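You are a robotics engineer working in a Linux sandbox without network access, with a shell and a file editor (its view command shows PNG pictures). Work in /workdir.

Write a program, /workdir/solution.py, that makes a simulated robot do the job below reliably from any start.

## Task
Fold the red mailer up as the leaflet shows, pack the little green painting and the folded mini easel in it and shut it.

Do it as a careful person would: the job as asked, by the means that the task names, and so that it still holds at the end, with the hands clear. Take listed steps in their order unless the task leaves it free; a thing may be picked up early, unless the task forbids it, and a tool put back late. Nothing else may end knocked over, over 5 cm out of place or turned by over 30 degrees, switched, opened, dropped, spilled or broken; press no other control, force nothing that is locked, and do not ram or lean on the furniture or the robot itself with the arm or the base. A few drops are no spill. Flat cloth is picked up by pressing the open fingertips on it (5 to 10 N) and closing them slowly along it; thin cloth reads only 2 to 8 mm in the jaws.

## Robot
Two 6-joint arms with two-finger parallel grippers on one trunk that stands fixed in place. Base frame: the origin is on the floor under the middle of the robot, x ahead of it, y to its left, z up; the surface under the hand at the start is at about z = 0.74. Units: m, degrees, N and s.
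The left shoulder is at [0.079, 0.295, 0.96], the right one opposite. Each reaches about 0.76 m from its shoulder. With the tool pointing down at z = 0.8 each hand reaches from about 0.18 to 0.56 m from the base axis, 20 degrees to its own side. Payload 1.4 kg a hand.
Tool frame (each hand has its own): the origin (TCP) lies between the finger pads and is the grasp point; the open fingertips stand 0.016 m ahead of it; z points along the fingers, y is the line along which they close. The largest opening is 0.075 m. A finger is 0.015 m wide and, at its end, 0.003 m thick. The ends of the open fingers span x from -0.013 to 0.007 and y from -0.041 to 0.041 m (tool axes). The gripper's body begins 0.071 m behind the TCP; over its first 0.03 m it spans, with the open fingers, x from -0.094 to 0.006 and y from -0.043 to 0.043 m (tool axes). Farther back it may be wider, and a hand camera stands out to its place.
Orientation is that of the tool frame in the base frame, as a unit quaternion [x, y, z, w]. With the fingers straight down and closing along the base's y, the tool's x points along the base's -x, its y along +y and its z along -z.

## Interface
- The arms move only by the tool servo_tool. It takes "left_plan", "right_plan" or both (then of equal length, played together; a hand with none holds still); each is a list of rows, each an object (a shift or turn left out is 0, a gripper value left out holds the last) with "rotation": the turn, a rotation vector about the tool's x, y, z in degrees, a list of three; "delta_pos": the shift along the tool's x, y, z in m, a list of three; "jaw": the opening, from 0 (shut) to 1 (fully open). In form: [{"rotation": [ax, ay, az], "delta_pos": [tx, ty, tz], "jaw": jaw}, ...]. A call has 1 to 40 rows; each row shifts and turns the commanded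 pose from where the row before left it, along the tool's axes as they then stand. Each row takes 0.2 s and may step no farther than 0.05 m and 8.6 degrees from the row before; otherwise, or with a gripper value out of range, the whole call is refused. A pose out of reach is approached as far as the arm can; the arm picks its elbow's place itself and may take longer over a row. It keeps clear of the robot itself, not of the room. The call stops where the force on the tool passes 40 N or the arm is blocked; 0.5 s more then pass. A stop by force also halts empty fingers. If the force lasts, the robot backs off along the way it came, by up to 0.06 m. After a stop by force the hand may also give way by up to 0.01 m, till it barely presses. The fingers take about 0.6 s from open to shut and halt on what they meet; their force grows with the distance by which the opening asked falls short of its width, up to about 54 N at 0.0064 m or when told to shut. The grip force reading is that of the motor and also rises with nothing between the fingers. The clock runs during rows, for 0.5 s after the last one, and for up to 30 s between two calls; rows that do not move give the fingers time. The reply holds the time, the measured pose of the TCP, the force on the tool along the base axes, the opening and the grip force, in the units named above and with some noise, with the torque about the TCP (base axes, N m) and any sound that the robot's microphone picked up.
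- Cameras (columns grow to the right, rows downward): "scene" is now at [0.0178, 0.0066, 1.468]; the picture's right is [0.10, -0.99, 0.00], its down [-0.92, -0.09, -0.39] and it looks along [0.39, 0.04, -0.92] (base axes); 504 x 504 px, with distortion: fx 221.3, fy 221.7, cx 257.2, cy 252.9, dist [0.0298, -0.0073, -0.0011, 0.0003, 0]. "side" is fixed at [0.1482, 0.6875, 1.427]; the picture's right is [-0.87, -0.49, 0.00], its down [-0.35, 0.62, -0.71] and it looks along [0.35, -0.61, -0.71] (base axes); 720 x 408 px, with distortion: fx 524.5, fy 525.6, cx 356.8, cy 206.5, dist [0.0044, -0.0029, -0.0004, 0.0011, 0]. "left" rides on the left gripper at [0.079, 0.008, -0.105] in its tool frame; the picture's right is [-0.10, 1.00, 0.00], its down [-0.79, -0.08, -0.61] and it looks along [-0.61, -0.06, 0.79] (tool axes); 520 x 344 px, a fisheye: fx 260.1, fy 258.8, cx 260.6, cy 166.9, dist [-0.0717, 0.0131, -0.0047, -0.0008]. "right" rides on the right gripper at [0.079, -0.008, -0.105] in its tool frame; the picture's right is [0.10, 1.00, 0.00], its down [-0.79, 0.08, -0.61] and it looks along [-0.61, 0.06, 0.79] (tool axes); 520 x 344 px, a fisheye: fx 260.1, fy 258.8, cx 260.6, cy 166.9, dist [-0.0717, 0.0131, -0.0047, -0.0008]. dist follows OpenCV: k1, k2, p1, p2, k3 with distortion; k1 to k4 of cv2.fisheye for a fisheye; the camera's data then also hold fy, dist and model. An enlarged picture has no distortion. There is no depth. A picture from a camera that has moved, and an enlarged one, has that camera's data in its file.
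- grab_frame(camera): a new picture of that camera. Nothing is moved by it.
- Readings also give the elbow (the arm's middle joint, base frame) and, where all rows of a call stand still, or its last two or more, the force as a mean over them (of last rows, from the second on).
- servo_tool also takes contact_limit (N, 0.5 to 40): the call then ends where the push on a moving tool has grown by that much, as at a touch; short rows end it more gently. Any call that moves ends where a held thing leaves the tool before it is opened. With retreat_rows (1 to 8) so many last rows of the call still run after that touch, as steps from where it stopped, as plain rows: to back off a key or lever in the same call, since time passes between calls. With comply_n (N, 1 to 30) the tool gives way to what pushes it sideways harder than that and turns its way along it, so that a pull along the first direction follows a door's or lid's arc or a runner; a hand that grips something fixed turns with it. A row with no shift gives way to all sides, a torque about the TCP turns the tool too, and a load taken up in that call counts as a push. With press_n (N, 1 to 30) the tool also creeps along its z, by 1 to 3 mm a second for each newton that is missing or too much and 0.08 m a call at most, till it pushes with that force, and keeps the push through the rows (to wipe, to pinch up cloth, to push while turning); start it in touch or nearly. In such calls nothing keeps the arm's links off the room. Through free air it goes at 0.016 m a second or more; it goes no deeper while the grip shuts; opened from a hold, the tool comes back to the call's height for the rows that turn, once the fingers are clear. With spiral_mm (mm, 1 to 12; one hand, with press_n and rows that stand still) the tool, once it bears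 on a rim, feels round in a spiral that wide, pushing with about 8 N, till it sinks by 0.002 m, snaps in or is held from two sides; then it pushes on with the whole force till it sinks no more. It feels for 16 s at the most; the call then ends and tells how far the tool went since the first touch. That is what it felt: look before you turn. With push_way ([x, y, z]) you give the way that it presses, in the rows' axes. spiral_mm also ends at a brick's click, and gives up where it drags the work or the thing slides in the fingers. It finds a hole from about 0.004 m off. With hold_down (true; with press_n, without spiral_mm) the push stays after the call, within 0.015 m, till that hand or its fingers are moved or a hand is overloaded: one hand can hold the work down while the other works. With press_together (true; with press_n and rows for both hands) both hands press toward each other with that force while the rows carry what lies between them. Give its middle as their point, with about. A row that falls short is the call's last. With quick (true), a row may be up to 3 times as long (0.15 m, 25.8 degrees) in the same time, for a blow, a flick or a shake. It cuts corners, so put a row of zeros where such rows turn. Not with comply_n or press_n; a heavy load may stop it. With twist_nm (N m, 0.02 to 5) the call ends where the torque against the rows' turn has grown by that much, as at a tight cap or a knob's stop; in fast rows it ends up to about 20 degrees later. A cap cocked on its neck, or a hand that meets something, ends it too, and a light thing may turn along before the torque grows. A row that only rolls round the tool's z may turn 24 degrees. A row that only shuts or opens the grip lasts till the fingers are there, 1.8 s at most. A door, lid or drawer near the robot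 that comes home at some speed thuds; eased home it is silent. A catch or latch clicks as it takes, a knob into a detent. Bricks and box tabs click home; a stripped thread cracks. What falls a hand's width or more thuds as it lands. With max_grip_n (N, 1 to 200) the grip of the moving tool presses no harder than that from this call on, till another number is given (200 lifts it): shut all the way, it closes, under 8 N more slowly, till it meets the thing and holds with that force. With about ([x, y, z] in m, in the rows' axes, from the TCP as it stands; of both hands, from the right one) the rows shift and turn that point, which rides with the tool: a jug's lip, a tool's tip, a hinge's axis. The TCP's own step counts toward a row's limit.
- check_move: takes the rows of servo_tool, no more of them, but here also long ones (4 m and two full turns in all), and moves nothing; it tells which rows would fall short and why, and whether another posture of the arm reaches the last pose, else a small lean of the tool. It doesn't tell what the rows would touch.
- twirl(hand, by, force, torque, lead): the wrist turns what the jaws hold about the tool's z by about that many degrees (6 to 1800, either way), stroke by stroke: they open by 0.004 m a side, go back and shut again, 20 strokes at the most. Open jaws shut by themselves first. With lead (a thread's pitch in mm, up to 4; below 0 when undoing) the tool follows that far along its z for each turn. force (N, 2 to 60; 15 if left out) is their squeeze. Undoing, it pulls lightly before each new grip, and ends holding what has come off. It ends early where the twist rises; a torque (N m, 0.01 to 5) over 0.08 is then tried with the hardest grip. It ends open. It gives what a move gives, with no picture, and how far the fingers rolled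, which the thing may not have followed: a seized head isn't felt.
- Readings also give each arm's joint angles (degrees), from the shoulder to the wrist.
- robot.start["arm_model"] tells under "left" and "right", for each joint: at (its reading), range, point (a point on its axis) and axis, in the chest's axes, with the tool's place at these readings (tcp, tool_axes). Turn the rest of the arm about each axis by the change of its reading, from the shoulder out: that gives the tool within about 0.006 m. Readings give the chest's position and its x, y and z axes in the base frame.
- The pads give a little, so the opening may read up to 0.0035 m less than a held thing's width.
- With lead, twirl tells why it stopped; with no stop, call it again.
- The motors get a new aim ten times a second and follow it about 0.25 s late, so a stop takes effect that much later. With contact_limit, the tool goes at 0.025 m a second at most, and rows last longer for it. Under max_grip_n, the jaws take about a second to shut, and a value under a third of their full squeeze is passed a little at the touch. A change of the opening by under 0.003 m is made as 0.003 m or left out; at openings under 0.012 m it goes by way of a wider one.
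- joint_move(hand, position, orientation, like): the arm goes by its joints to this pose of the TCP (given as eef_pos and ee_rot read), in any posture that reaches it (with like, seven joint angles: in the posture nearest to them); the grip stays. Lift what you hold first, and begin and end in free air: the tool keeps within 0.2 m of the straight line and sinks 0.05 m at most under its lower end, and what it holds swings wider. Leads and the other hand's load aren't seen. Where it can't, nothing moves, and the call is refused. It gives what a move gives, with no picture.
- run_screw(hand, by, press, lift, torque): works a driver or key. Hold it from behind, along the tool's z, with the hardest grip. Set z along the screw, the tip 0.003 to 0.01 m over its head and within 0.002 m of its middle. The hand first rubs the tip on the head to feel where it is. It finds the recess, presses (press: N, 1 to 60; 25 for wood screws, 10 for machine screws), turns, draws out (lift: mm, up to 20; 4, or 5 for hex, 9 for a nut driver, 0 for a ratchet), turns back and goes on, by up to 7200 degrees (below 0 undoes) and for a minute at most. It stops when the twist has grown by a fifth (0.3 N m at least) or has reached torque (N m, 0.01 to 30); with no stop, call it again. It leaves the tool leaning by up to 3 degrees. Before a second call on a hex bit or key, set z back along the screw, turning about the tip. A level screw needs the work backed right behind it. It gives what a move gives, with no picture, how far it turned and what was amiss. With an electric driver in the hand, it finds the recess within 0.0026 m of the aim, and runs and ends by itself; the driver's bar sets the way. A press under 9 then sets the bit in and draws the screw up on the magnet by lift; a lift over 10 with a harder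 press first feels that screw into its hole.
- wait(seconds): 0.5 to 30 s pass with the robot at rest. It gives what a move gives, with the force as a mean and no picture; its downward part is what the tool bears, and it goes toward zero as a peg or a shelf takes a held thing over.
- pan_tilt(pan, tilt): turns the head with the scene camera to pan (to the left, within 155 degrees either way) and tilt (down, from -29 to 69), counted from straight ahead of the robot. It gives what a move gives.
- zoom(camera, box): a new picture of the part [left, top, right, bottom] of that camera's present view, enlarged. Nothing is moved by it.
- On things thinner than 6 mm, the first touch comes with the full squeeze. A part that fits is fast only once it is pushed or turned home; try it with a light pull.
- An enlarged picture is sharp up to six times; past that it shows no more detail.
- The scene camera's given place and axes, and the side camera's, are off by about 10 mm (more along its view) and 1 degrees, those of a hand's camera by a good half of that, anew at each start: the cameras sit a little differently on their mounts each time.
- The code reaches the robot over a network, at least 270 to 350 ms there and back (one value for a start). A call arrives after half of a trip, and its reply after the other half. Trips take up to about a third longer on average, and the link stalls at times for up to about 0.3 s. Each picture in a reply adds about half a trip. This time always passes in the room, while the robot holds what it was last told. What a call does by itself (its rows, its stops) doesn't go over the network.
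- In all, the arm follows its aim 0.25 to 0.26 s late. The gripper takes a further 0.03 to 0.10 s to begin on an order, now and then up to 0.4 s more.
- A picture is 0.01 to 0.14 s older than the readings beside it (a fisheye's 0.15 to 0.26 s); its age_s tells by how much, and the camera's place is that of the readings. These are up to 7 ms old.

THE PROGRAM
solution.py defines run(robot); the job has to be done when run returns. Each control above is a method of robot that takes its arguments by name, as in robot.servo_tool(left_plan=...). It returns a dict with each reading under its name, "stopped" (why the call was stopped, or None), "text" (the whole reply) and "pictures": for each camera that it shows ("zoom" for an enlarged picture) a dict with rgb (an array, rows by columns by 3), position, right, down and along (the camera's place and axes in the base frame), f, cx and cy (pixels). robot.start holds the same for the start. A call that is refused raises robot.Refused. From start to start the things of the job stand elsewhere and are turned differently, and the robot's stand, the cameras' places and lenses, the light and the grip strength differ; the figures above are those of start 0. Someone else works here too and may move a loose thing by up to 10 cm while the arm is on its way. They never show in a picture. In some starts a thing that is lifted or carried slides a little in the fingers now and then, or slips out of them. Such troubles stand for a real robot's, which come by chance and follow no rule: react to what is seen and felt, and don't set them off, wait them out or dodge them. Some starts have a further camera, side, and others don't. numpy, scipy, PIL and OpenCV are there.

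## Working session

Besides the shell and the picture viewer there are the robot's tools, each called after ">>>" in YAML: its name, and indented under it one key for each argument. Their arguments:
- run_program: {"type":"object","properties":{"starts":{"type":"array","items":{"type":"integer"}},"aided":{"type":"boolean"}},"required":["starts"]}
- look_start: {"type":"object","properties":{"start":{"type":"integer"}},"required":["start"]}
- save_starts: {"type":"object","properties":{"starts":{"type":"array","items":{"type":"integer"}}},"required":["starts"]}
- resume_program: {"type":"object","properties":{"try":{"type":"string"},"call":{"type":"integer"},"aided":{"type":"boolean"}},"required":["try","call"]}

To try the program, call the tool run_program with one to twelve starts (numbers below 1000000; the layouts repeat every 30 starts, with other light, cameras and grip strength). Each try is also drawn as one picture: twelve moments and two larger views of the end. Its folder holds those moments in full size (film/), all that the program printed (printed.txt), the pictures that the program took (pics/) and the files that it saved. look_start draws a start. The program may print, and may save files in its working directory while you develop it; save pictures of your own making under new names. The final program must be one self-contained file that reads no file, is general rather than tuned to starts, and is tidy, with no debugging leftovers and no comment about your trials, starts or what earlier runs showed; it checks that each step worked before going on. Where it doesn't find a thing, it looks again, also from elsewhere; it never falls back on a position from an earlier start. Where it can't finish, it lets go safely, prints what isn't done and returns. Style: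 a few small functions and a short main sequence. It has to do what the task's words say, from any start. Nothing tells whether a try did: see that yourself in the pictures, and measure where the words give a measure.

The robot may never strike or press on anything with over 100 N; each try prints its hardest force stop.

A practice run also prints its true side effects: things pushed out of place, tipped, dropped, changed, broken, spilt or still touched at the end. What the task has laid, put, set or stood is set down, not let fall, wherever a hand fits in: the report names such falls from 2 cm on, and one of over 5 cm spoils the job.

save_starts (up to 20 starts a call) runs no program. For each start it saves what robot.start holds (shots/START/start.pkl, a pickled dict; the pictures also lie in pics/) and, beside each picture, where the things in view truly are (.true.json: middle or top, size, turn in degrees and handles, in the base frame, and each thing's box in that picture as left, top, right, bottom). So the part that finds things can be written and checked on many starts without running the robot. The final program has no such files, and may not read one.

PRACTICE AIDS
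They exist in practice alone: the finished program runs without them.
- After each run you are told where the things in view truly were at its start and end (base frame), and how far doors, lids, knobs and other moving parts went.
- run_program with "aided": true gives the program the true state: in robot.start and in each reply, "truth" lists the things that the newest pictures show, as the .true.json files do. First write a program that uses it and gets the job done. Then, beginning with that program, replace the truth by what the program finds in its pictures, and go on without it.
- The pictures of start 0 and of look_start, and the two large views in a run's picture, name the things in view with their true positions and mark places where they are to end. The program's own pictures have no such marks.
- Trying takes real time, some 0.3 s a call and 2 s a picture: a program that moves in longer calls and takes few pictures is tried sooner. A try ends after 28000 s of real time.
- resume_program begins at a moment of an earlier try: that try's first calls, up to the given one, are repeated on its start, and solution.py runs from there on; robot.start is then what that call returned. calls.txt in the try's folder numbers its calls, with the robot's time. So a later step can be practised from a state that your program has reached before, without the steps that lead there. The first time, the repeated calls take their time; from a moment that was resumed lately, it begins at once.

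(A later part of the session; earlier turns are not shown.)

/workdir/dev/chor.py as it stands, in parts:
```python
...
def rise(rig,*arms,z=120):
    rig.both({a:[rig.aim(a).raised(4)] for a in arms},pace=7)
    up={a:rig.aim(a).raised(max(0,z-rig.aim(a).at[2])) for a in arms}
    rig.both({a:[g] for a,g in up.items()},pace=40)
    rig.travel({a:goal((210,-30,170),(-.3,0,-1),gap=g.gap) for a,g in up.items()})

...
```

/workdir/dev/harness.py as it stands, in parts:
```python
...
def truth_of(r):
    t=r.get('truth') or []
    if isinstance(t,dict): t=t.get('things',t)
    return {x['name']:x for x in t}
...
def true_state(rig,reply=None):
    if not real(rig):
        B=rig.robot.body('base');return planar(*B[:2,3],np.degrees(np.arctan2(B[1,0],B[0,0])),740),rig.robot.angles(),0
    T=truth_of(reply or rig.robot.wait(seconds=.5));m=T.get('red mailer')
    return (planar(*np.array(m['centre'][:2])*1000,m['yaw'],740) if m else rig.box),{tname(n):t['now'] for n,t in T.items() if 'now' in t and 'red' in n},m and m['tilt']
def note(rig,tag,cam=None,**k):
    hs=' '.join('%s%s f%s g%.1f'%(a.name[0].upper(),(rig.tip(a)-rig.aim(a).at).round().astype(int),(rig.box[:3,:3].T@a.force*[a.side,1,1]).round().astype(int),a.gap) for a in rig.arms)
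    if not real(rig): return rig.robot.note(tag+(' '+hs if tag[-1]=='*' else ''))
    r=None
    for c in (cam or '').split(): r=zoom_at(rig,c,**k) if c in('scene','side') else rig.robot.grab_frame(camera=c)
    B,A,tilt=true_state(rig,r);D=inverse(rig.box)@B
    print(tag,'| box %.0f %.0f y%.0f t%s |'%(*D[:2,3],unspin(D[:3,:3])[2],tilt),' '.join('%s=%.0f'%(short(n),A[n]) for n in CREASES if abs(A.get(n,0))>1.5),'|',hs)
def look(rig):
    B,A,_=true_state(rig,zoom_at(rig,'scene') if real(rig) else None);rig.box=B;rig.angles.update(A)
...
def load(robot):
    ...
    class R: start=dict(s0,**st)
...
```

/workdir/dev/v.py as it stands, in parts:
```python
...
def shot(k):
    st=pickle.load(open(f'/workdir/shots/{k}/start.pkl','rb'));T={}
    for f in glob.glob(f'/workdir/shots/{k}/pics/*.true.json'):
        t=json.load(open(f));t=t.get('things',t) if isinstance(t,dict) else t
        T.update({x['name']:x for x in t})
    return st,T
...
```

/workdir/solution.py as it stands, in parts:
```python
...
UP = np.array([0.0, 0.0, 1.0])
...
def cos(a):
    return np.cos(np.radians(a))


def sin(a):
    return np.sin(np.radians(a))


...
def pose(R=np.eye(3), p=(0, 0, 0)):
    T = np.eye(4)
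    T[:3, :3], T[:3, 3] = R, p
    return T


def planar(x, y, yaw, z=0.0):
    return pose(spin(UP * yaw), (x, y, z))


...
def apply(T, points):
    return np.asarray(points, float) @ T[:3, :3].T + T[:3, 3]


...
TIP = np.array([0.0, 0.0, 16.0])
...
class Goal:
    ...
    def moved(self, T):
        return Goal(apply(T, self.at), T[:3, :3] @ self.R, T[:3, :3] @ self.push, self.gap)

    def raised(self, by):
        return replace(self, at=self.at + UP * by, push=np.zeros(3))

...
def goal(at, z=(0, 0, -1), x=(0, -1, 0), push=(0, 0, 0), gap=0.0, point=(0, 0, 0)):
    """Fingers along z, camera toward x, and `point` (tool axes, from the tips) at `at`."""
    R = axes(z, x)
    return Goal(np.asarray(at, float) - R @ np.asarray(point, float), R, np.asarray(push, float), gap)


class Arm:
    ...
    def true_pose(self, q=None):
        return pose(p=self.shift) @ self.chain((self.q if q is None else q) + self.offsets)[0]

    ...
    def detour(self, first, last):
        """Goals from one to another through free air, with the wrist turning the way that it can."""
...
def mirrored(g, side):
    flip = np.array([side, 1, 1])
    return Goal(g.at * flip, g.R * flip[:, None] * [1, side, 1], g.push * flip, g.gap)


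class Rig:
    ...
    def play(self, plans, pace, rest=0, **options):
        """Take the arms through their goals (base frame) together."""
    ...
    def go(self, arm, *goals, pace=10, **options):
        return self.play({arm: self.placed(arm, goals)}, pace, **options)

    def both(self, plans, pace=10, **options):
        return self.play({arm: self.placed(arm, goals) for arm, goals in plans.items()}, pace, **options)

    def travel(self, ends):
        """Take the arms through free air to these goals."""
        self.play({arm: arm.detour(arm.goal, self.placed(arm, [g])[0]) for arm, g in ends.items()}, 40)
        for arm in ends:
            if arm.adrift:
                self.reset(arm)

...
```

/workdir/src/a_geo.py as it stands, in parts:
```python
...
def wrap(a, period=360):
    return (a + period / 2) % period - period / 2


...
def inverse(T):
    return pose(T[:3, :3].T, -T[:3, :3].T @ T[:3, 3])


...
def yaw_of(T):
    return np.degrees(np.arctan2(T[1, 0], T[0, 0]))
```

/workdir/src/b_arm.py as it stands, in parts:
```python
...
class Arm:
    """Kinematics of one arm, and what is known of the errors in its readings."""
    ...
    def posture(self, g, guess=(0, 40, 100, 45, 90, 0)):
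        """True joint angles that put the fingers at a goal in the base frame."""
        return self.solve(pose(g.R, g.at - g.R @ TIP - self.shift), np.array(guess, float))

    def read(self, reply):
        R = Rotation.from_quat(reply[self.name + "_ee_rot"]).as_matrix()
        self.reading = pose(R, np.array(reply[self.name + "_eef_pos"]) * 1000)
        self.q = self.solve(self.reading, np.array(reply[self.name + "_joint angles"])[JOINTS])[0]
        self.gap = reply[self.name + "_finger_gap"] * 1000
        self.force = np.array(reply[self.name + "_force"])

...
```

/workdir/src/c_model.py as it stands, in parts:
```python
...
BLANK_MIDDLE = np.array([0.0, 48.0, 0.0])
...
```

View /workdir/tmp/a.png

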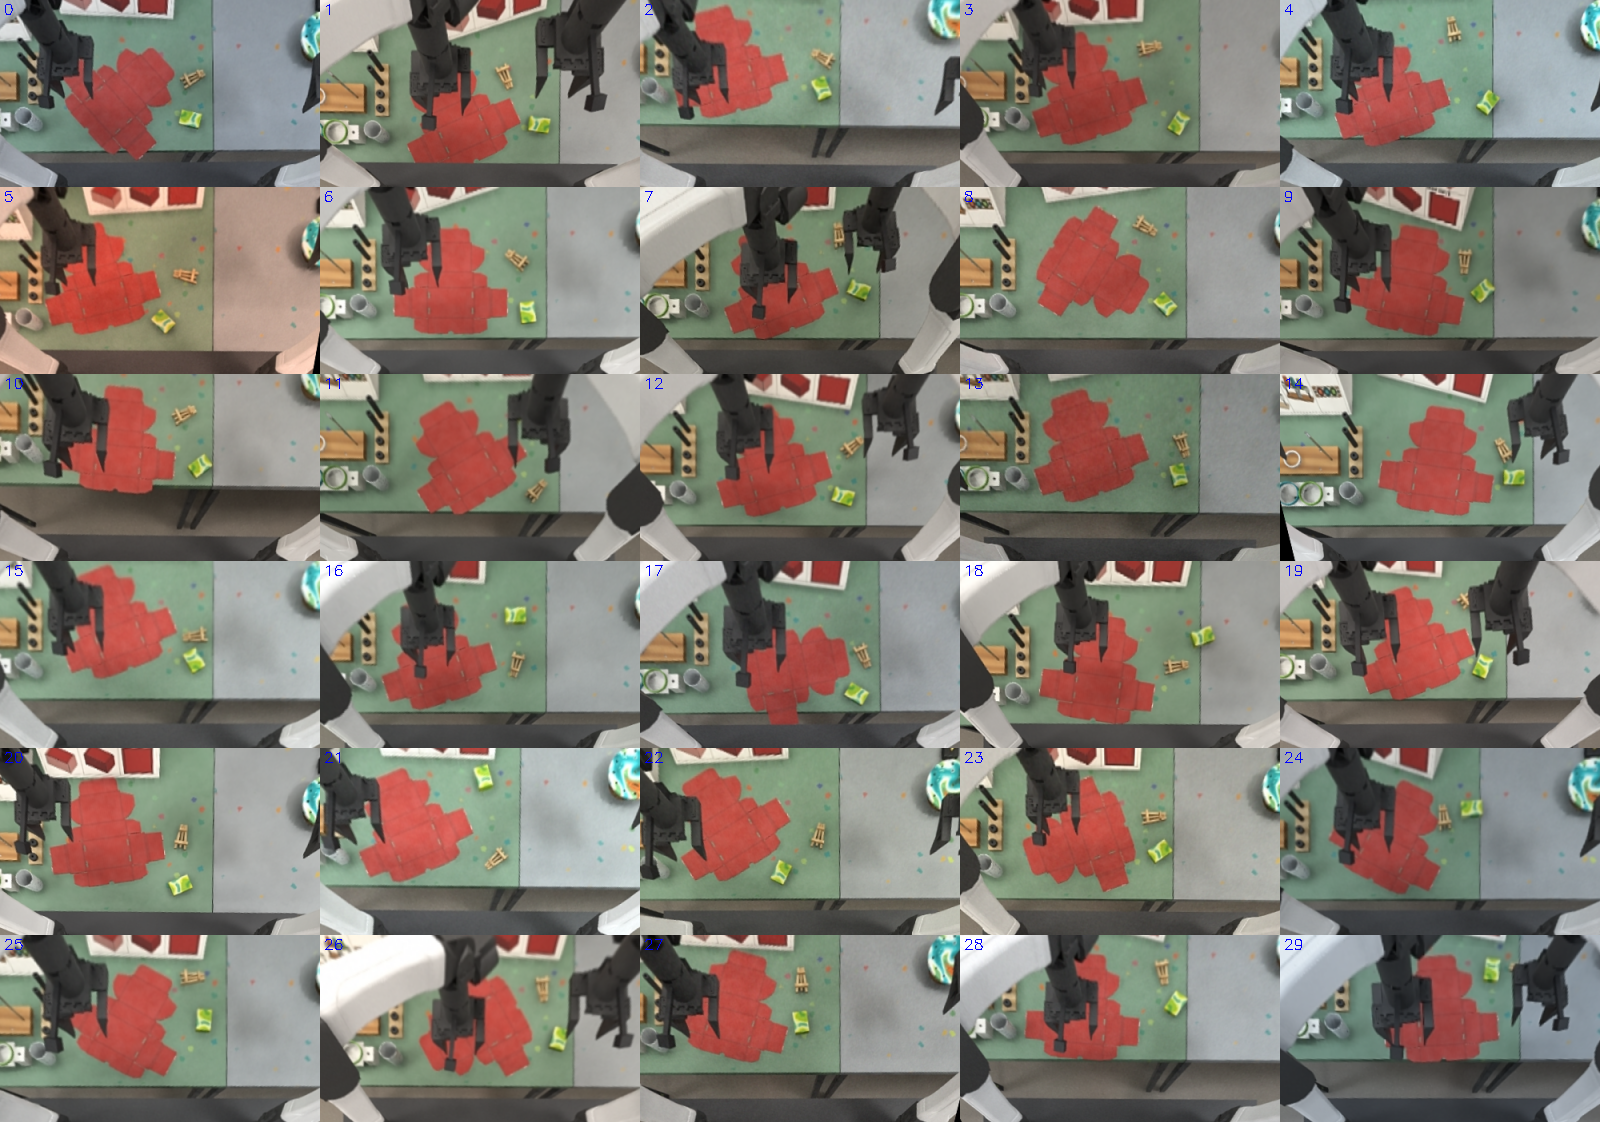

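```bash
cd /workdir && cat > mk2 <<'E'
#!/bin/sh
cd /workdir; cat src/*.py dev/harness.py dev/chor.py "$@" > solution.py
E
cat > dev/g1.py <<'E'
def things(rig,tag):
    T=truth_of(rig.robot.zoom(camera='scene',box=[290,170,400,300]))
    print(tag,[(n[-5:],round(t['centre'][0]*1000),round(t['centre'][1]*1000),t['yaw'],t['tilt']) for n,t in T.items() if n.endswith(('painting','easel')) and 'goal' not in n],rig.right.force,apply(rig.right.true_pose(),TIP))
def run(robot):
    rig=load(robot);L,R=rig.left,rig.right;look(rig)
    for N in (6,14):
        g=goal((0,30,2.8),(-.2,.35,-1),(.2,-.35,0),gap=75)
        rig.travel({R:g.raised(60)});rig.go(R,g.raised(5),replace(g,push=-N*UP),pace=8);note(rig,'pressed')
        h=replace(g,push=-N*UP).moved(planar(0,-30 if N==6 else 30,0))
        rig.go(R,h,pace=8);note(rig,'moved 30')
        k=h.moved(pose(p=h.at)@planar(0,0,20)@pose(p=-h.at))
        rig.go(R,k,pace=8);note(rig,'turned 20')
        rig.go(R,k.raised(5),k.raised(60));look(rig)
    rise(rig,R)
    g=goal((118,0,2.8),(0,.3,-1),gap=0)
    rig.travel({R:g.raised(60),L:g.raised(60)});p=replace(g,push=-10*UP)
    rig.both({a:[g.raised(5),p] for a in (L,R)},pace=8);note(rig,'both')
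    rig.play({a:[mirrored(p,a.side).moved(rig.box@planar(0,0,-t)) for t in (5,10,15,20)] for a in (L,R)},8);note(rig,'turned -20')
    rise(rig,L,R)
    things(rig,'before')
    for x,y,z in ((510,-235,12),(405,-271,17)):
        g=goal((x,y,z),(cos(45),0,-sin(45)),(-1,0,0),gap=20,point=(6,0,0))
        rig.play({R:R.detour(R.goal,g.raised(60))},40);rig.play({R:[g.raised(8),replace(g,push=-8*UP)]},8);things(rig,'on')
        h=replace(g,push=-8*UP).moved(pose(p=(-40,0,0)));rig.play({R:[h]},8);things(rig,'dragged 40');rig.play({R:[h.raised(60)]},15)
    things(rig,'after')
E
./mk2 dev/g1.py
```

```text
(no output)
```

>>> resume_program:
  try: "009_start14"
  call: 28
  aided: true

```text
start 14: the program crashed; ended at 118 s after 33 calls; force stops 0; side effects: none; picture: runs/055_start14/film.png
truly, at the start (base frame, m): red mailer middle [0.397, 0.016, 0.741], turned -98.0 degrees; little green painting middle [0.405, -0.271, 0.748], turned 179.0 degrees; red mailer inside top [0.401, 0.016, 0.743], turned -98.0 degrees; folded mini easel middle [0.51, -0.235, 0.749], turned -61.0 degrees; drain hopper middle [0.335, 0.54, 0.765], turned -90.0 degrees; red mailer right inner wall middle [0.37, -0.165, 0.741], turned to 0.0 degrees (shut 90.0, open 0.0); catch beaker middle [0.335, 0.315, 0.775], turned -90.0 degrees; red mailer right wall top middle [0.375, -0.133, 0.741], turned to 0.0 degrees (shut 90.0, open 0.0); thumb nut middle [0.431, 0.315, 0.757], turned -90.0 degrees; red mailer right outer wall middle [0.38, -0.1, 0.741], turned to -0.0 degrees (shut 90.0, open 0.0); thumb nut middle [0.483, 0.315, 0.757], turned -90.0 degrees; spacer tube middle [0.529, 0.315, 0.787], turned -90.0 degrees; red mailer right back ear middle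 [0.465, -0.104, 0.741], turned to 0.0 degrees (shut 90.0, open 0.0); red mailer right front ear middle [0.297, -0.08, 0.741], turned to -0.0 degrees (shut 90.0, open 0.0); peg board middle [0.505, 0.315, 0.753], turned -90.0 degrees; spacer tube middle [0.579, 0.315, 0.787], turned -90.0 degrees
truly, at the end (base frame, m): red mailer middle [0.39, 0.016, 0.742], turned -100.0 degrees; little green painting middle [0.405, -0.271, 0.748], turned 179.0 degrees; red mailer inside top [0.394, 0.016, 0.743], turned -100.0 degrees; folded mini easel middle [0.51, -0.235, 0.749], turned -61.0 degrees; catch beaker middle [0.335, 0.315, 0.775], turned -90.0 degrees; red mailer right inner wall middle [0.357, -0.164, 0.742], turned to 0.0 degrees (shut 90.0, open 0.0); thumb nut middle [0.431, 0.315, 0.757], turned -90.0 degrees; red mailer left inner wall middle [0.423, 0.196, 0.742], turned to -0.0 degrees (shut 90.0, open 0.0); red mailer right wall top middle [0.363, -0.132, 0.742], turned to 0.4 degrees (shut 90.0, open 0.0); red mailer left wall top middle [0.417, 0.165, 0.742], turned to 0.5 degrees (shut 90.0, open 0.0); red mailer right outer wall middle [0.369, -0.1, 0.742], turned to 0.1 degrees (shut 90.0, open 0.0); thumb nut middle [0.483, 0.315, 0.757], turned -90.0 degrees; red mailer left outer wall middle [0.411, 0.132, 0.742], turned to -0.1 degrees (shut 90.0, open 0.0); red mailer left front ear middle [0.327, 0.14, 0.742], turned to 0.0 degrees (shut 90.0, open 0.0); spacer tube middle [0.529, 0.315, 0.787], turned -90.0 degrees; red mailer right front ear middle [0.287, -0.076, 0.742], turned to 0.0 degrees (shut 90.0, open 0.0)
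truly, parts that move: red mailer right inner wall turns from 90 (shut) to 0 (open) degrees: 0 at the start, 0 to 0 on the way, 0 at the end; red mailer right wall top turns from 90 (shut) to 0 (open) degrees: 0 at the start, 0 to 0.4 on the way, 0.4 at the end; red mailer right outer wall turns from 90 (shut) to 0 (open) degrees: -0 at the start, -0.1 to 0.1 on the way, 0.1 at the end; red mailer right back ear turns from 90 (shut) to 0 (open) degrees: 0 at the start, 0 to 0 on the way, 0 at the end; red mailer right front ear turns from 90 (shut) to 0 (open) degrees: -0 at the start, -0 to -0 on the way, 0 at the end; red mailer left inner wall turns from 90 (shut) to 0 (open) degrees: 0 at the start, 0 to 0 on the way, -0 at the end; red mailer left front ear turns from 90 (shut) to 0 (open) degrees: -0 at the start, -0 to -0 on the way, 0 at the end; red mailer left wall top turns from 90 (shut) to 0 (open) degrees: 0 at the start, 0 to 0.5 on the way, 0.5 at the end
pressed | box 0 0 y0 t0 |  | R[ 4 -5  0] f[ 1 -1 14] g75.0 L[0 0 0] f[ 0  0 -1] g75.0
moved 30 | box -4 -8 y0 t0 |  | R[-2 14  2] f[1 3 8] g74.7 L[0 0 0] f[0 2 0] g75.0
turned 20 | box -2 -16 y1 t0 |  | R[-8  9  2] f[-4  3  4] g74.9 L[0 0 0] f[ 0  1 -1] g75.0
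pressed | box 0 0 y0 t0 |  | R[ 6 -5 -2] f[ 4 -2 22] g74.9 L[0 0 0] f[0 1 0] g75.0
moved 30 | box 0 0 y0 t0 |  | R[  9 -31  -2] f[ -1 -10  29] g74.2 L[0 0 0] f[-1  1  0] g75.0
turned 20 | box 0 0 y0 t0 |  | R[ 15 -40  -1] f[  1 -14  31] g73.9 L[0 0 0] f[ 0 -1  0] g75.0
both | box 0 0 y0 t0 |  | R[ 5 -5 -1] f[ 0 -1 19] g0.0 L[ 3 -6 -1] f[ 1 -3 18] g0.0
turned -20 | box 0 -2 y-2 t0 |  | R[ 9 21  1] f[3 6 7] g0.0 L[  9 -43  -2] f[ 1 -8 21] g0.0
before [('nting', 405, -271, 179.0, 0), ('easel', 510, -235, -61.0, 0)] [ 1.6 -0.6 -0.2] [ 342.7 -190.9  909.3]
Traceback (most recent call last):
  File "solution.py", line 305, in play
    rows = {arm.name + "_plan": [arm.row(path[min(i, len(path) - 1)])
                                 ~~~~~~~^^^^^^^^^^^^^^^^^^^^^^^^^^^^^
  File "solution.py", line 177, in row
    raise Failed(f"the {self.name} hand cannot reach {g.at.round()}")
<run_path>.Failed: the right hand cannot reach [ 728. -188.  661.]

The above exception was the direct cause of the following exception:

Traceback (most recent call last):
  File "solution.py", line 891, in run
    rig.play({R:R.detour(R.goal,g.raised(60))},40);rig.play({R:[g.raised(8),replace(g,push=-8*UP)]},8);things(rig,'on')
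    ~~~~~~~~^^^^^^^^^^^^^^^^^^^^^^^^^^^^^^^^^^^^^^
  File "solution.py", line 648, in _p
    try: return _play(s,*a,**k)
                ~~~~~^^^^^^^^^^
  File "solution.py", line 312, in play
    raise Failed(str(error)) from error
<run_path>.Failed: the right hand cannot reach [ 728. -188.  661.]
```

```bash
cd /workdir && cat > dev/g1.py <<'E'
def things(rig,tag):
    T=truth_of(rig.robot.zoom(camera='scene',box=[250,170,400,330]))
    print(tag,[(n[-5:],round(t['centre'][0]*1000),round(t['centre'][1]*1000),t['yaw'],t['tilt']) for n,t in T.items() if n.endswith(('painting','easel')) and 'goal' not in n],rig.right.force,apply(rig.right.true_pose(),TIP))
def slip(rig,tag,a):
    B=true_state(rig)[0];D=inverse(rig.box)@B;T=inverse(B)@a.true_pose()
    print(tag,'box',D[:2,3],round(yaw_of(D),1),'tip on blank',apply(T,TIP),round(np.degrees(np.arctan2(T[1,1],T[0,1])),1),'f',rig.box[:3,:3].T@a.force)
def run(robot):
    rig=load(robot);L,R=rig.left,rig.right;look(rig)
    for N,at,gap,x,moves in ((5,(0,30),75,(0,-1,0),[(0,-40,0),(0,40,0),(-50,0,0),(0,0,0)]),(5,(118,0),75,(1,0,0),[(0,0,-15),(0,0,-30),(0,0,0)])):
        g=goal((*at,2.8),(0,0,-1),x,gap=gap);p=replace(g,push=-N*UP)
        rig.travel({R:g.raised(60)});rig.go(R,g.raised(5),p,pace=8);slip(rig,'pressed',R)
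        for m in moves:
            k=p.moved(pose(p=BLANK_MIDDLE)@planar(*m)@pose(p=-BLANK_MIDDLE));rig.go(R,k,pace=8);slip(rig,m,R)
        rig.go(R,k.raised(5),k.raised(60));slip(rig,'off',R);look(rig)
    rise(rig,R)
    things(rig,'before')
    for x,y,z in ((510,-235,12),(405,-271,17)):
        g=goal((x,y,740+z),(cos(45),0,-sin(45)),(-1,0,0),gap=20,point=(6,0,0))
        rig.play({R:R.detour(R.goal,g.raised(60))},40);rig.play({R:[g.raised(8),replace(g,push=-5*UP)]},8);things(rig,'on')
        h=replace(g,push=-5*UP).moved(pose(p=(-50,0,0)));rig.play({R:[h]},8);things(rig,'dragged 50');rig.play({R:[h.raised(60)]},15)
    things(rig,'after')
E
./mk2 dev/g1.py
```

```text
(no output)
```

>>> resume_program:
  try: "009_start14"
  call: 28
  aided: true

```text
start 14: the program crashed; ended at 76 s after 9 calls; force stops 0; side effects: mailer back is still touched; picture: runs/056_start14/film.png
truly, at the start (base frame, m): red mailer middle [0.397, 0.016, 0.741], turned -98.0 degrees; little green painting middle [0.405, -0.271, 0.748], turned 179.0 degrees; red mailer inside top [0.401, 0.016, 0.743], turned -98.0 degrees; folded mini easel middle [0.51, -0.235, 0.749], turned -61.0 degrees; drain hopper middle [0.335, 0.54, 0.765], turned -90.0 degrees; red mailer right inner wall middle [0.37, -0.165, 0.741], turned to 0.0 degrees (shut 90.0, open 0.0); catch beaker middle [0.335, 0.315, 0.775], turned -90.0 degrees; red mailer right wall top middle [0.375, -0.133, 0.741], turned to 0.0 degrees (shut 90.0, open 0.0); thumb nut middle [0.431, 0.315, 0.757], turned -90.0 degrees; red mailer right outer wall middle [0.38, -0.1, 0.741], turned to -0.0 degrees (shut 90.0, open 0.0); thumb nut middle [0.483, 0.315, 0.757], turned -90.0 degrees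; spacer tube middle [0.529, 0.315, 0.787], turned -90.0 degrees; red mailer right back ear middle [0.465, -0.104, 0.741], turned to 0.0 degrees (shut 90.0, open 0.0); red mailer right front ear middle [0.297, -0.08, 0.741], turned to -0.0 degrees (shut 90.0, open 0.0); peg board middle [0.505, 0.315, 0.753], turned -90.0 degrees; spacer tube middle [0.579, 0.315, 0.787], turned -90.0 degrees
truly, at the end (base frame, m): red mailer middle [0.401, 0.012, 0.742], turned -97.0 degrees; little green painting middle [0.405, -0.271, 0.748], turned 179.0 degrees; red mailer inside top [0.405, 0.011, 0.743], turned -97.0 degrees; folded mini easel middle [0.51, -0.235, 0.749], turned -61.0 degrees; red mailer back wall middle [0.486, 0.001, 0.741], turned to 0.0 degrees (shut 90.0, open 0.0); red mailer right back ear middle [0.47, -0.108, 0.742], turned to 0.0 degrees (shut 90.0, open 0.0); red mailer left back ear middle [0.499, 0.11, 0.742], turned to 0.1 degrees (shut 90.0, open 0.0); red mailer lid middle [0.57, -0.01, 0.742], turned to 0.0 degrees (shut 90.0, open 0.0); red mailer right outer wall middle [0.385, -0.105, 0.742], turned to 0.0 degrees (shut 90.0, open 0.0); red mailer left outer wall middle [0.416, 0.129, 0.742], turned to 0.0 degrees (shut 90.0, open 0.0); red mailer front wall middle [0.316, 0.023, 0.742], turned to 0.1 degrees (shut 90.0, open 0.0); red mailer right lid wing middle [0.558, -0.108, 0.742], turned to 0.0 degrees (shut 90.0, open 0.0); red mailer left lid wing middle [0.583, 0.087, 0.742], turned to 0.0 degrees (shut 90.0, open 0.0); red mailer right wall top middle [0.381, -0.138, 0.742], turned to 0.0 degrees (shut 90.0, open 0.0); red mailer left wall top middle [0.421, 0.162, 0.742], turned to 0.0 degrees (shut 90.0, open 0.0); red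 mailer right front ear middle [0.303, -0.086, 0.742], turned to 0.0 degrees (shut 90.0, open 0.0)
truly, parts that move: red mailer right inner wall turns from 90 (shut) to 0 (open) degrees: 0 at the start, 0 to 0 on the way, 0 at the end; red mailer right wall top turns from 90 (shut) to 0 (open) degrees: 0 at the start, 0 to 0 on the way, 0 at the end; red mailer right outer wall turns from 90 (shut) to 0 (open) degrees: -0 at the start, -0 to -0 on the way, 0 at the end; red mailer right back ear turns from 90 (shut) to 0 (open) degrees: 0 at the start, 0 to 0 on the way, 0 at the end; red mailer right front ear turns from 90 (shut) to 0 (open) degrees: -0 at the start, -0 to -0 on the way, 0 at the end; red mailer left inner wall turns from 90 (shut) to 0 (open) degrees: 0 at the start, 0 to 0 on the way, 0 at the end; red mailer left front ear turns from 90 (shut) to 0 (open) degrees: -0 at the start, -0 to -0 on the way, -0 at the end; red mailer left wall top turns from 90 (shut) to 0 (open) degrees: 0 at the start, 0 to 0 on the way, 0 at the end
pressed box [0. 0.] 0.0 tip on blank [ 1.5 28.3  1. ] 179.6 f [ 3.8 -2.   6. ]
(0, -40, 0) box [ -0.3 -19.2] -1.0 tip on blank [-0.2 17.6  2.3] -178.8 f [-0.5  4.2  6. ]
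(0, 40, 0) box [3.4 4.5] 1.0 tip on blank [-14.5  59.4  15.3] 178.4 f [-4.  -1.2 19.6]
Traceback (most recent call last):
  File "solution.py", line 305, in play
    rows = {arm.name + "_plan": [arm.row(path[min(i, len(path) - 1)])
                                 ~~~~~~~^^^^^^^^^^^^^^^^^^^^^^^^^^^^^
  File "solution.py", line 177, in row
    raise Failed(f"the {self.name} hand cannot reach {g.at.round()}")
<run_path>.Failed: the right hand cannot reach [437.  55. 743.]

The above exception was the direct cause of the following exception:

Traceback (most recent call last):
  File "solution.py", line 881, in run
    k=p.moved(pose(p=BLANK_MIDDLE)@planar(*m)@pose(p=-BLANK_MIDDLE));rig.go(R,k,pace=8);slip(rig,m,R)
                                                                     ~~~~~~^^^^^^^^^^^^
  File "solution.py", line 328, in go
    return self.play({arm: self.placed(arm, goals)}, pace, **options)
           ~~~~~~~~~^^^^^^^^^^^^^^^^^^^^^^^^^^^^^^^^^^^^^^^^^^^^^^^^^
  File "solution.py", line 648, in _p
    try: return _play(s,*a,**k)
                ~~~~~^^^^^^^^^^
  File "solution.py", line 312, in play
    raise Failed(str(error)) from error
<run_path>.Failed: the right hand cannot reach [437.  55. 743.]
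```

```bash
cd /workdir && python3 - <<'E'
s=open('dev/g1.py').read()
a=s.index("    for N,at");b=s.index("        rig.travel({R:g.raised(60)})")
s=s[:a]+"""    for N,at,gap,z,x,moves in ((10,(30,0),0,(0,.5,-1),(0,-1,0),[(0,-40,0),(0,-80,0),(0,-30,0),(0,30,0)]),(10,(118,0),75,(-.5,0,-1),(1,0,0),[(40,0,0),(70,0,0),(0,0,0),(-30,0,0)]),(10,(118,0),75,(-.2,0,-1),(1,0,0),[(0,0,-15),(0,0,-30),(0,0,0),(0,0,15)])):
        g=goal((*at,2.8),z,x,gap=gap);p=replace(g,push=-N*UP)
"""+s[b:]
a=s.index("    things(rig,'before')");tail=s[a:];s=s[:a];a=s.index("    for N,at")
s=s[:a]+tail+s[a:]
open('dev/g1.py','w').write(s)
E
./mk2 dev/g1.py
```

```text
(no output)
```

>>> resume_program:
  try: "009_start14"
  call: 28
  aided: true

```text
start 14: the program crashed; ended at 95 s after 22 calls; force stops 0; side effects: mailer is still touched; picture: runs/057_start14/film.png
truly, at the start (base frame, m): red mailer middle [0.397, 0.016, 0.741], turned -98.0 degrees; little green painting middle [0.405, -0.271, 0.748], turned 179.0 degrees; red mailer inside top [0.401, 0.016, 0.743], turned -98.0 degrees; folded mini easel middle [0.51, -0.235, 0.749], turned -61.0 degrees; drain hopper middle [0.335, 0.54, 0.765], turned -90.0 degrees; red mailer right inner wall middle [0.37, -0.165, 0.741], turned to 0.0 degrees (shut 90.0, open 0.0); catch beaker middle [0.335, 0.315, 0.775], turned -90.0 degrees; red mailer right wall top middle [0.375, -0.133, 0.741], turned to 0.0 degrees (shut 90.0, open 0.0); thumb nut middle [0.431, 0.315, 0.757], turned -90.0 degrees; red mailer right outer wall middle [0.38, -0.1, 0.741], turned to -0.0 degrees (shut 90.0, open 0.0); thumb nut middle [0.483, 0.315, 0.757], turned -90.0 degrees; spacer tube middle [0.529, 0.315, 0.787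], turned -90.0 degrees; red mailer right back ear middle [0.465, -0.104, 0.741], turned to 0.0 degrees (shut 90.0, open 0.0); red mailer right front ear middle [0.297, -0.08, 0.741], turned to -0.0 degrees (shut 90.0, open 0.0); peg board middle [0.505, 0.315, 0.753], turned -90.0 degrees; spacer tube middle [0.579, 0.315, 0.787], turned -90.0 degrees
truly, at the end (base frame, m): red mailer middle [0.363, 0.025, 0.741], turned -100.0 degrees; little green painting middle [0.383, -0.272, 0.748], turned -173.0 degrees; red mailer inside top [0.367, 0.024, 0.743], turned -100.0 degrees; folded mini easel middle [0.477, -0.237, 0.749], turned -68.0 degrees; red mailer front wall middle [0.279, 0.041, 0.742], turned to 0.1 degrees (shut 90.0, open 0.0); red mailer right outer wall middle [0.342, -0.091, 0.742], turned to 0.1 degrees (shut 90.0, open 0.0); red mailer right front ear middle [0.26, -0.068, 0.742], turned to 0.0 degrees (shut 90.0, open 0.0); red mailer back wall middle [0.448, 0.01, 0.741], turned to 0.0 degrees (shut 90.0, open 0.0); red mailer right wall top middle [0.336, -0.123, 0.742], turned to -0.0 degrees (shut 90.0, open 0.0); red mailer right back ear middle [0.427, -0.098, 0.742], turned to 0.0 degrees (shut 90.0, open 0.0); red mailer right inner wall middle [0.33, -0.155, 0.742], turned to -0.0 degrees (shut 90.0, open 0.0); red mailer left outer wall middle [0.385, 0.141, 0.742], turned to 0.0 degrees (shut 90.0, open 0.0); red mailer left front ear middle [0.3, 0.149, 0.742], turned to 0.0 degrees (shut 90.0, open 0.0); red mailer left back ear middle [0.467, 0.118, 0.742], turned to 0.2 degrees (shut 90.0, open 0.0); red mailer left wall top middle [0.391, 0.174, 0.742], turned to 0.0 degrees (shut 90.0, open 0.0); red mailer lid middle [0.531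, -0.006, 0.742], turned to 0.0 degrees (shut 90.0, open 0.0)
truly, parts that move: red mailer right inner wall turns from 90 (shut) to 0 (open) degrees: 0 at the start, 0 to 0 on the way, -0 at the end; red mailer right wall top turns from 90 (shut) to 0 (open) degrees: 0 at the start, 0 to 0 on the way, -0 at the end; red mailer right outer wall turns from 90 (shut) to 0 (open) degrees: -0 at the start, -0 to 0.1 on the way, 0.1 at the end; red mailer right back ear turns from 90 (shut) to 0 (open) degrees: 0 at the start, 0 to 0 on the way, 0 at the end; red mailer right front ear turns from 90 (shut) to 0 (open) degrees: -0 at the start, -0 to -0 on the way, 0 at the end; red mailer left inner wall turns from 90 (shut) to 0 (open) degrees: 0 at the start, 0 to 0 on the way, 0 at the end; red mailer left front ear turns from 90 (shut) to 0 (open) degrees: -0 at the start, -0 to -0 on the way, 0 at the end; red mailer left wall top turns from 90 (shut) to 0 (open) degrees: 0 at the start, 0 to 0 on the way, 0 at the end
before [('nting', 405, -271, 179.0, 0), ('easel', 510, -235, -61.0, 0)] [ 1.1 -0.8 -0.6] [ 301.3 -335.6  953.9]
on [('nting', 405, -271, 179.0, 0), ('easel', 510, -235, -61.0, 0)] [-2.6 -0.7  5.6] [ 508.  -236.8  750.9]
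dragged 50 [('nting', 401, -272, -175.0, 0), ('easel', 474, -236, -66.0, 0)] [ 3.3 -0.6  1.5] [ 465.2 -235.3  755.9]
on [('nting', 405, -272, -174.0, 0), ('easel', 477, -237, -68.0, 0)] [-4.4 -0.2 10.8] [ 406.1 -270.3  759.7]
dragged 50 [('nting', 380, -272, -173.0, 14), ('easel', 477, -237, -68.0, 0)] [2.  0.3 2.3] [ 360.5 -270.8  762. ]
after [('nting', 383, -272, -173.0, 0), ('easel', 477, -237, -68.0, 0)] [-0.2  0.5 -1.5] [ 364.8 -269.6  826.5]
pressed box [0. 0.] 0.0 tip on blank [34.8 -3.7  2.7] 179.7 f [ 1.3 -3.6 19.9]
(0, -40, 0) box [ -3.1 -13.6] -1.0 tip on blank [ 32.3 -12.2   5.4] 179.9 f [-1.1  3.5  7.2]
   >> right hand out of reach, approached as far as the arm can: row 5 (row 5: the arm would meet the robot's body; short by 0.007 m and 0.0 degrees)
Traceback (most recent call last):
  File "solution.py", line 887, in run
    k=p.moved(pose(p=BLANK_MIDDLE)@planar(*m)@pose(p=-BLANK_MIDDLE));rig.go(R,k,pace=8);slip(rig,m,R)
                                                                     ~~~~~~^^^^^^^^^^^^
  File "solution.py", line 328, in go
    return self.play({arm: self.placed(arm, goals)}, pace, **options)
           ~~~~~~~~~^^^^^^^^^^^^^^^^^^^^^^^^^^^^^^^^^^^^^^^^^^^^^^^^^
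  File "solution.py", line 648, in _p
    try: return _play(s,*a,**k)
                ~~~~~^^^^^^^^^^
  File "solution.py", line 316, in play
    raise Failed(reply["stopped"] or "a move fell short")
<run_path>.Failed: a move fell short
```

```bash
cd /workdir && ls runs/054_start14/pics | head -20; cat $(ls runs/054_start14/pics/*zoom*.json | grep -v true | head -1); python3 -c "
import cv2,glob
for f in glob.glob('runs/054_start14/pics/*.png')[:5]: print(f,cv2.imread(f).shape)
import pickle
st=pickle.load(open('shots/14/start.pkl','rb'));print({k:v for k,v in st['pictures']['left'].items() if k!='rgb'});print(st['arm_model']['right'])"; cat runs/009_start14/printed.txt | head
```

```text
350_zoom.json
350_zoom.png
356_zoom.json
356_zoom.png
361_zoom.json
361_zoom.png
390_left.json
390_left.png
394_left.json
394_left.png
398_zoom.json
398_zoom.png
400_zoom.json
400_zoom.png
405_zoom.json
405_zoom.png
{"position": [0.0278, -0.02, 1.479], "right": [-0.2616, -0.9652, 0.0], "down": [-0.8196, 0.2222, -0.5281], "along": [0.5097, -0.1382, -0.8492], "f": 1039.2, "cx": 425.0, "cy": 188.0, "age_s": 0.033}runs/054_start14/pics/400_zoom.png (504, 504, 3)
runs/054_start14/pics/361_zoom.png (504, 504, 3)
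runs/054_start14/pics/405_zoom.png (504, 504, 3)
runs/054_start14/pics/390_left.png (344, 520, 3)
runs/054_start14/pics/350_zoom.png (504, 504, 3)
{'position': array([0.2887, 0.4676, 1.0537]), 'right': array([0.0873, 0.9961, 0.0112]), 'down': array([ 0.784 , -0.0756,  0.6162]), 'along': array([ 0.6146, -0.0449, -0.7876]), 'f': 260.1, 'cx': 260.6, 'cy': 166.9, 'fy': 258.8, 'dist': array([-0.0717,  0.0131, -0.0047, -0.0008]), 'model': 'fisheye', 'age_s': 0.215}
{'at': [9.98, 16.44, 0.0, 92.05, 71.02, 89.62, 9.42], 'range': [[-148.0, 173.0], [-88.0, 118.0], [0.0, 0.0], [2.0, 175.0], [-88.0, 88.0], [2.0, 178.0], [-118.0, 118.0]], 'point': [[0.06, -0.3, -0.0409], [0.0797, -0.2965, 0.0], [0.0797, -0.2965, 0.0], [0.1533, -0.2836, 0.2532], [0.4009, -0.24, 0.2324], [0.4404, -0.2331, 0.1588], [0.4017, -0.2396, 0.1231]], 'axis': [[0.0, 0.0, 1.0], [-0.1733, 0.9849, 0.0], [0.0, 0.0, 0.0], [-0.1733, 0.9849, 0.0], [-0.1733, 0.9849, 0.0], [-0.9848, -0.1733, -0.0086], [0.0073, 0.008, -0.9999]], 'slides': [False, False, False, False, False, False, False], 'tcp': [0.3587, -0.239, -0.0082], 'tool_axes': [[-0.9999, -0.0098, -0.0074], [-0.0099, 0.9999, 0.0079], [0.0073, 0.008, -0.9999]]}
cal [ 0.9145  2.7531 -6.1101] [-0.2  0.5  0.   0.2  0.   0.1  0.2  2.1  1.6] [-0.4051 -2.5032  0.4236] rms 0.59 tips [ 0.5 -0.1 -0.6  0.3]
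cal [-0.6935  0.4371 -3.607 ] [-0.5  0.8 -0.1  0.9  0.7 -0.4  2.8  2.5 -4.2] [10.8377  3.0626 -0.207 ] rms 0.68 tips [ 0.8 -0.  -1.2  0.2]
SAVED cal 58.0
L 6 [17.9 -0.7  8.3] [-0.6, 0.0, 1.1]
L 3 [17.3 -0.4  4.9] [0.2, 0.3, 0.6]
L 1 [17.5 -0.8  3.1] [-3.2, 2.7, 2.2]
L -1 [17.9 -1.2  2.7] [-1.3, 1.3, 4.3]
L -3 [18.5 -2.   2.3] [0.5, 0.4, 6.4]
L -5 [18.7 -2.3  1.9] [0.9, 1.9, 8.7]
SAVED hold 71.9
```

```bash
cd /workdir && cat > tmp/q.py <<'E'
exec(open('dev/v.py').read())
for k in range(30):
    st,T=shot(k);R=Arm('right',st)
    for n,t in T.items():
        if not n.endswith(('easel','painting')) or 'goal' in n: continue
        P=planar(*np.array(t['centre'][:2])*1000,t['yaw']+90,740);rad=P[:2,3]-R.points[1][:2];ra=np.degrees(np.arctan2(rad[1],rad[0]))
        yaw=ra+wrap(t['yaw']+90-ra,180);best=[]
        for back in (0,12,24):
          for mis in (0,-10,10,-20,20,-30,30,-40,40,-50,50):
            for p in (53,48):
                h=yaw+mis;g=goal(P[:3,3]-back*np.array([cos(yaw),sin(yaw),0]),(cos(p)*cos(h),cos(p)*sin(h),-sin(p)),-UP,point=(6,0,0))
                ok=True
                for gg in (g,g.raised(50)):
                    q,o=R.posture(gg);ok&=o and np.minimum(q-R.limits[0],R.limits[1]-q).min()>5
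                if ok: best.append((abs(mis)+back+(53-p)/2,back,mis,p))
        b=min(best) if best else None
        if not b or b[0]: print(k,n[-6:],round(np.linalg.norm(rad)),round(yaw-ra),b)
E
python3 tmp/q.py
```

```text
3  easel 575 82 (30.0, 0, -30, 53)
4  easel 662 -11 (14.5, 12, 0, 48)
8  easel 608 38 (2.5, 0, 0, 48)
10  easel 610 -84 (42.5, 0, 40, 48)
11 inting 599 -59 (20.0, 0, 20, 53)
19  easel 608 -69 (32.5, 0, 30, 48)
21 inting 671 -10 (26.5, 24, 0, 48)
25  easel 591 76 (30.0, 0, -30, 53)
27  easel 625 -27 (2.5, 0, 0, 48)
29  easel 584 69 (20.0, 0, -20, 53)
```

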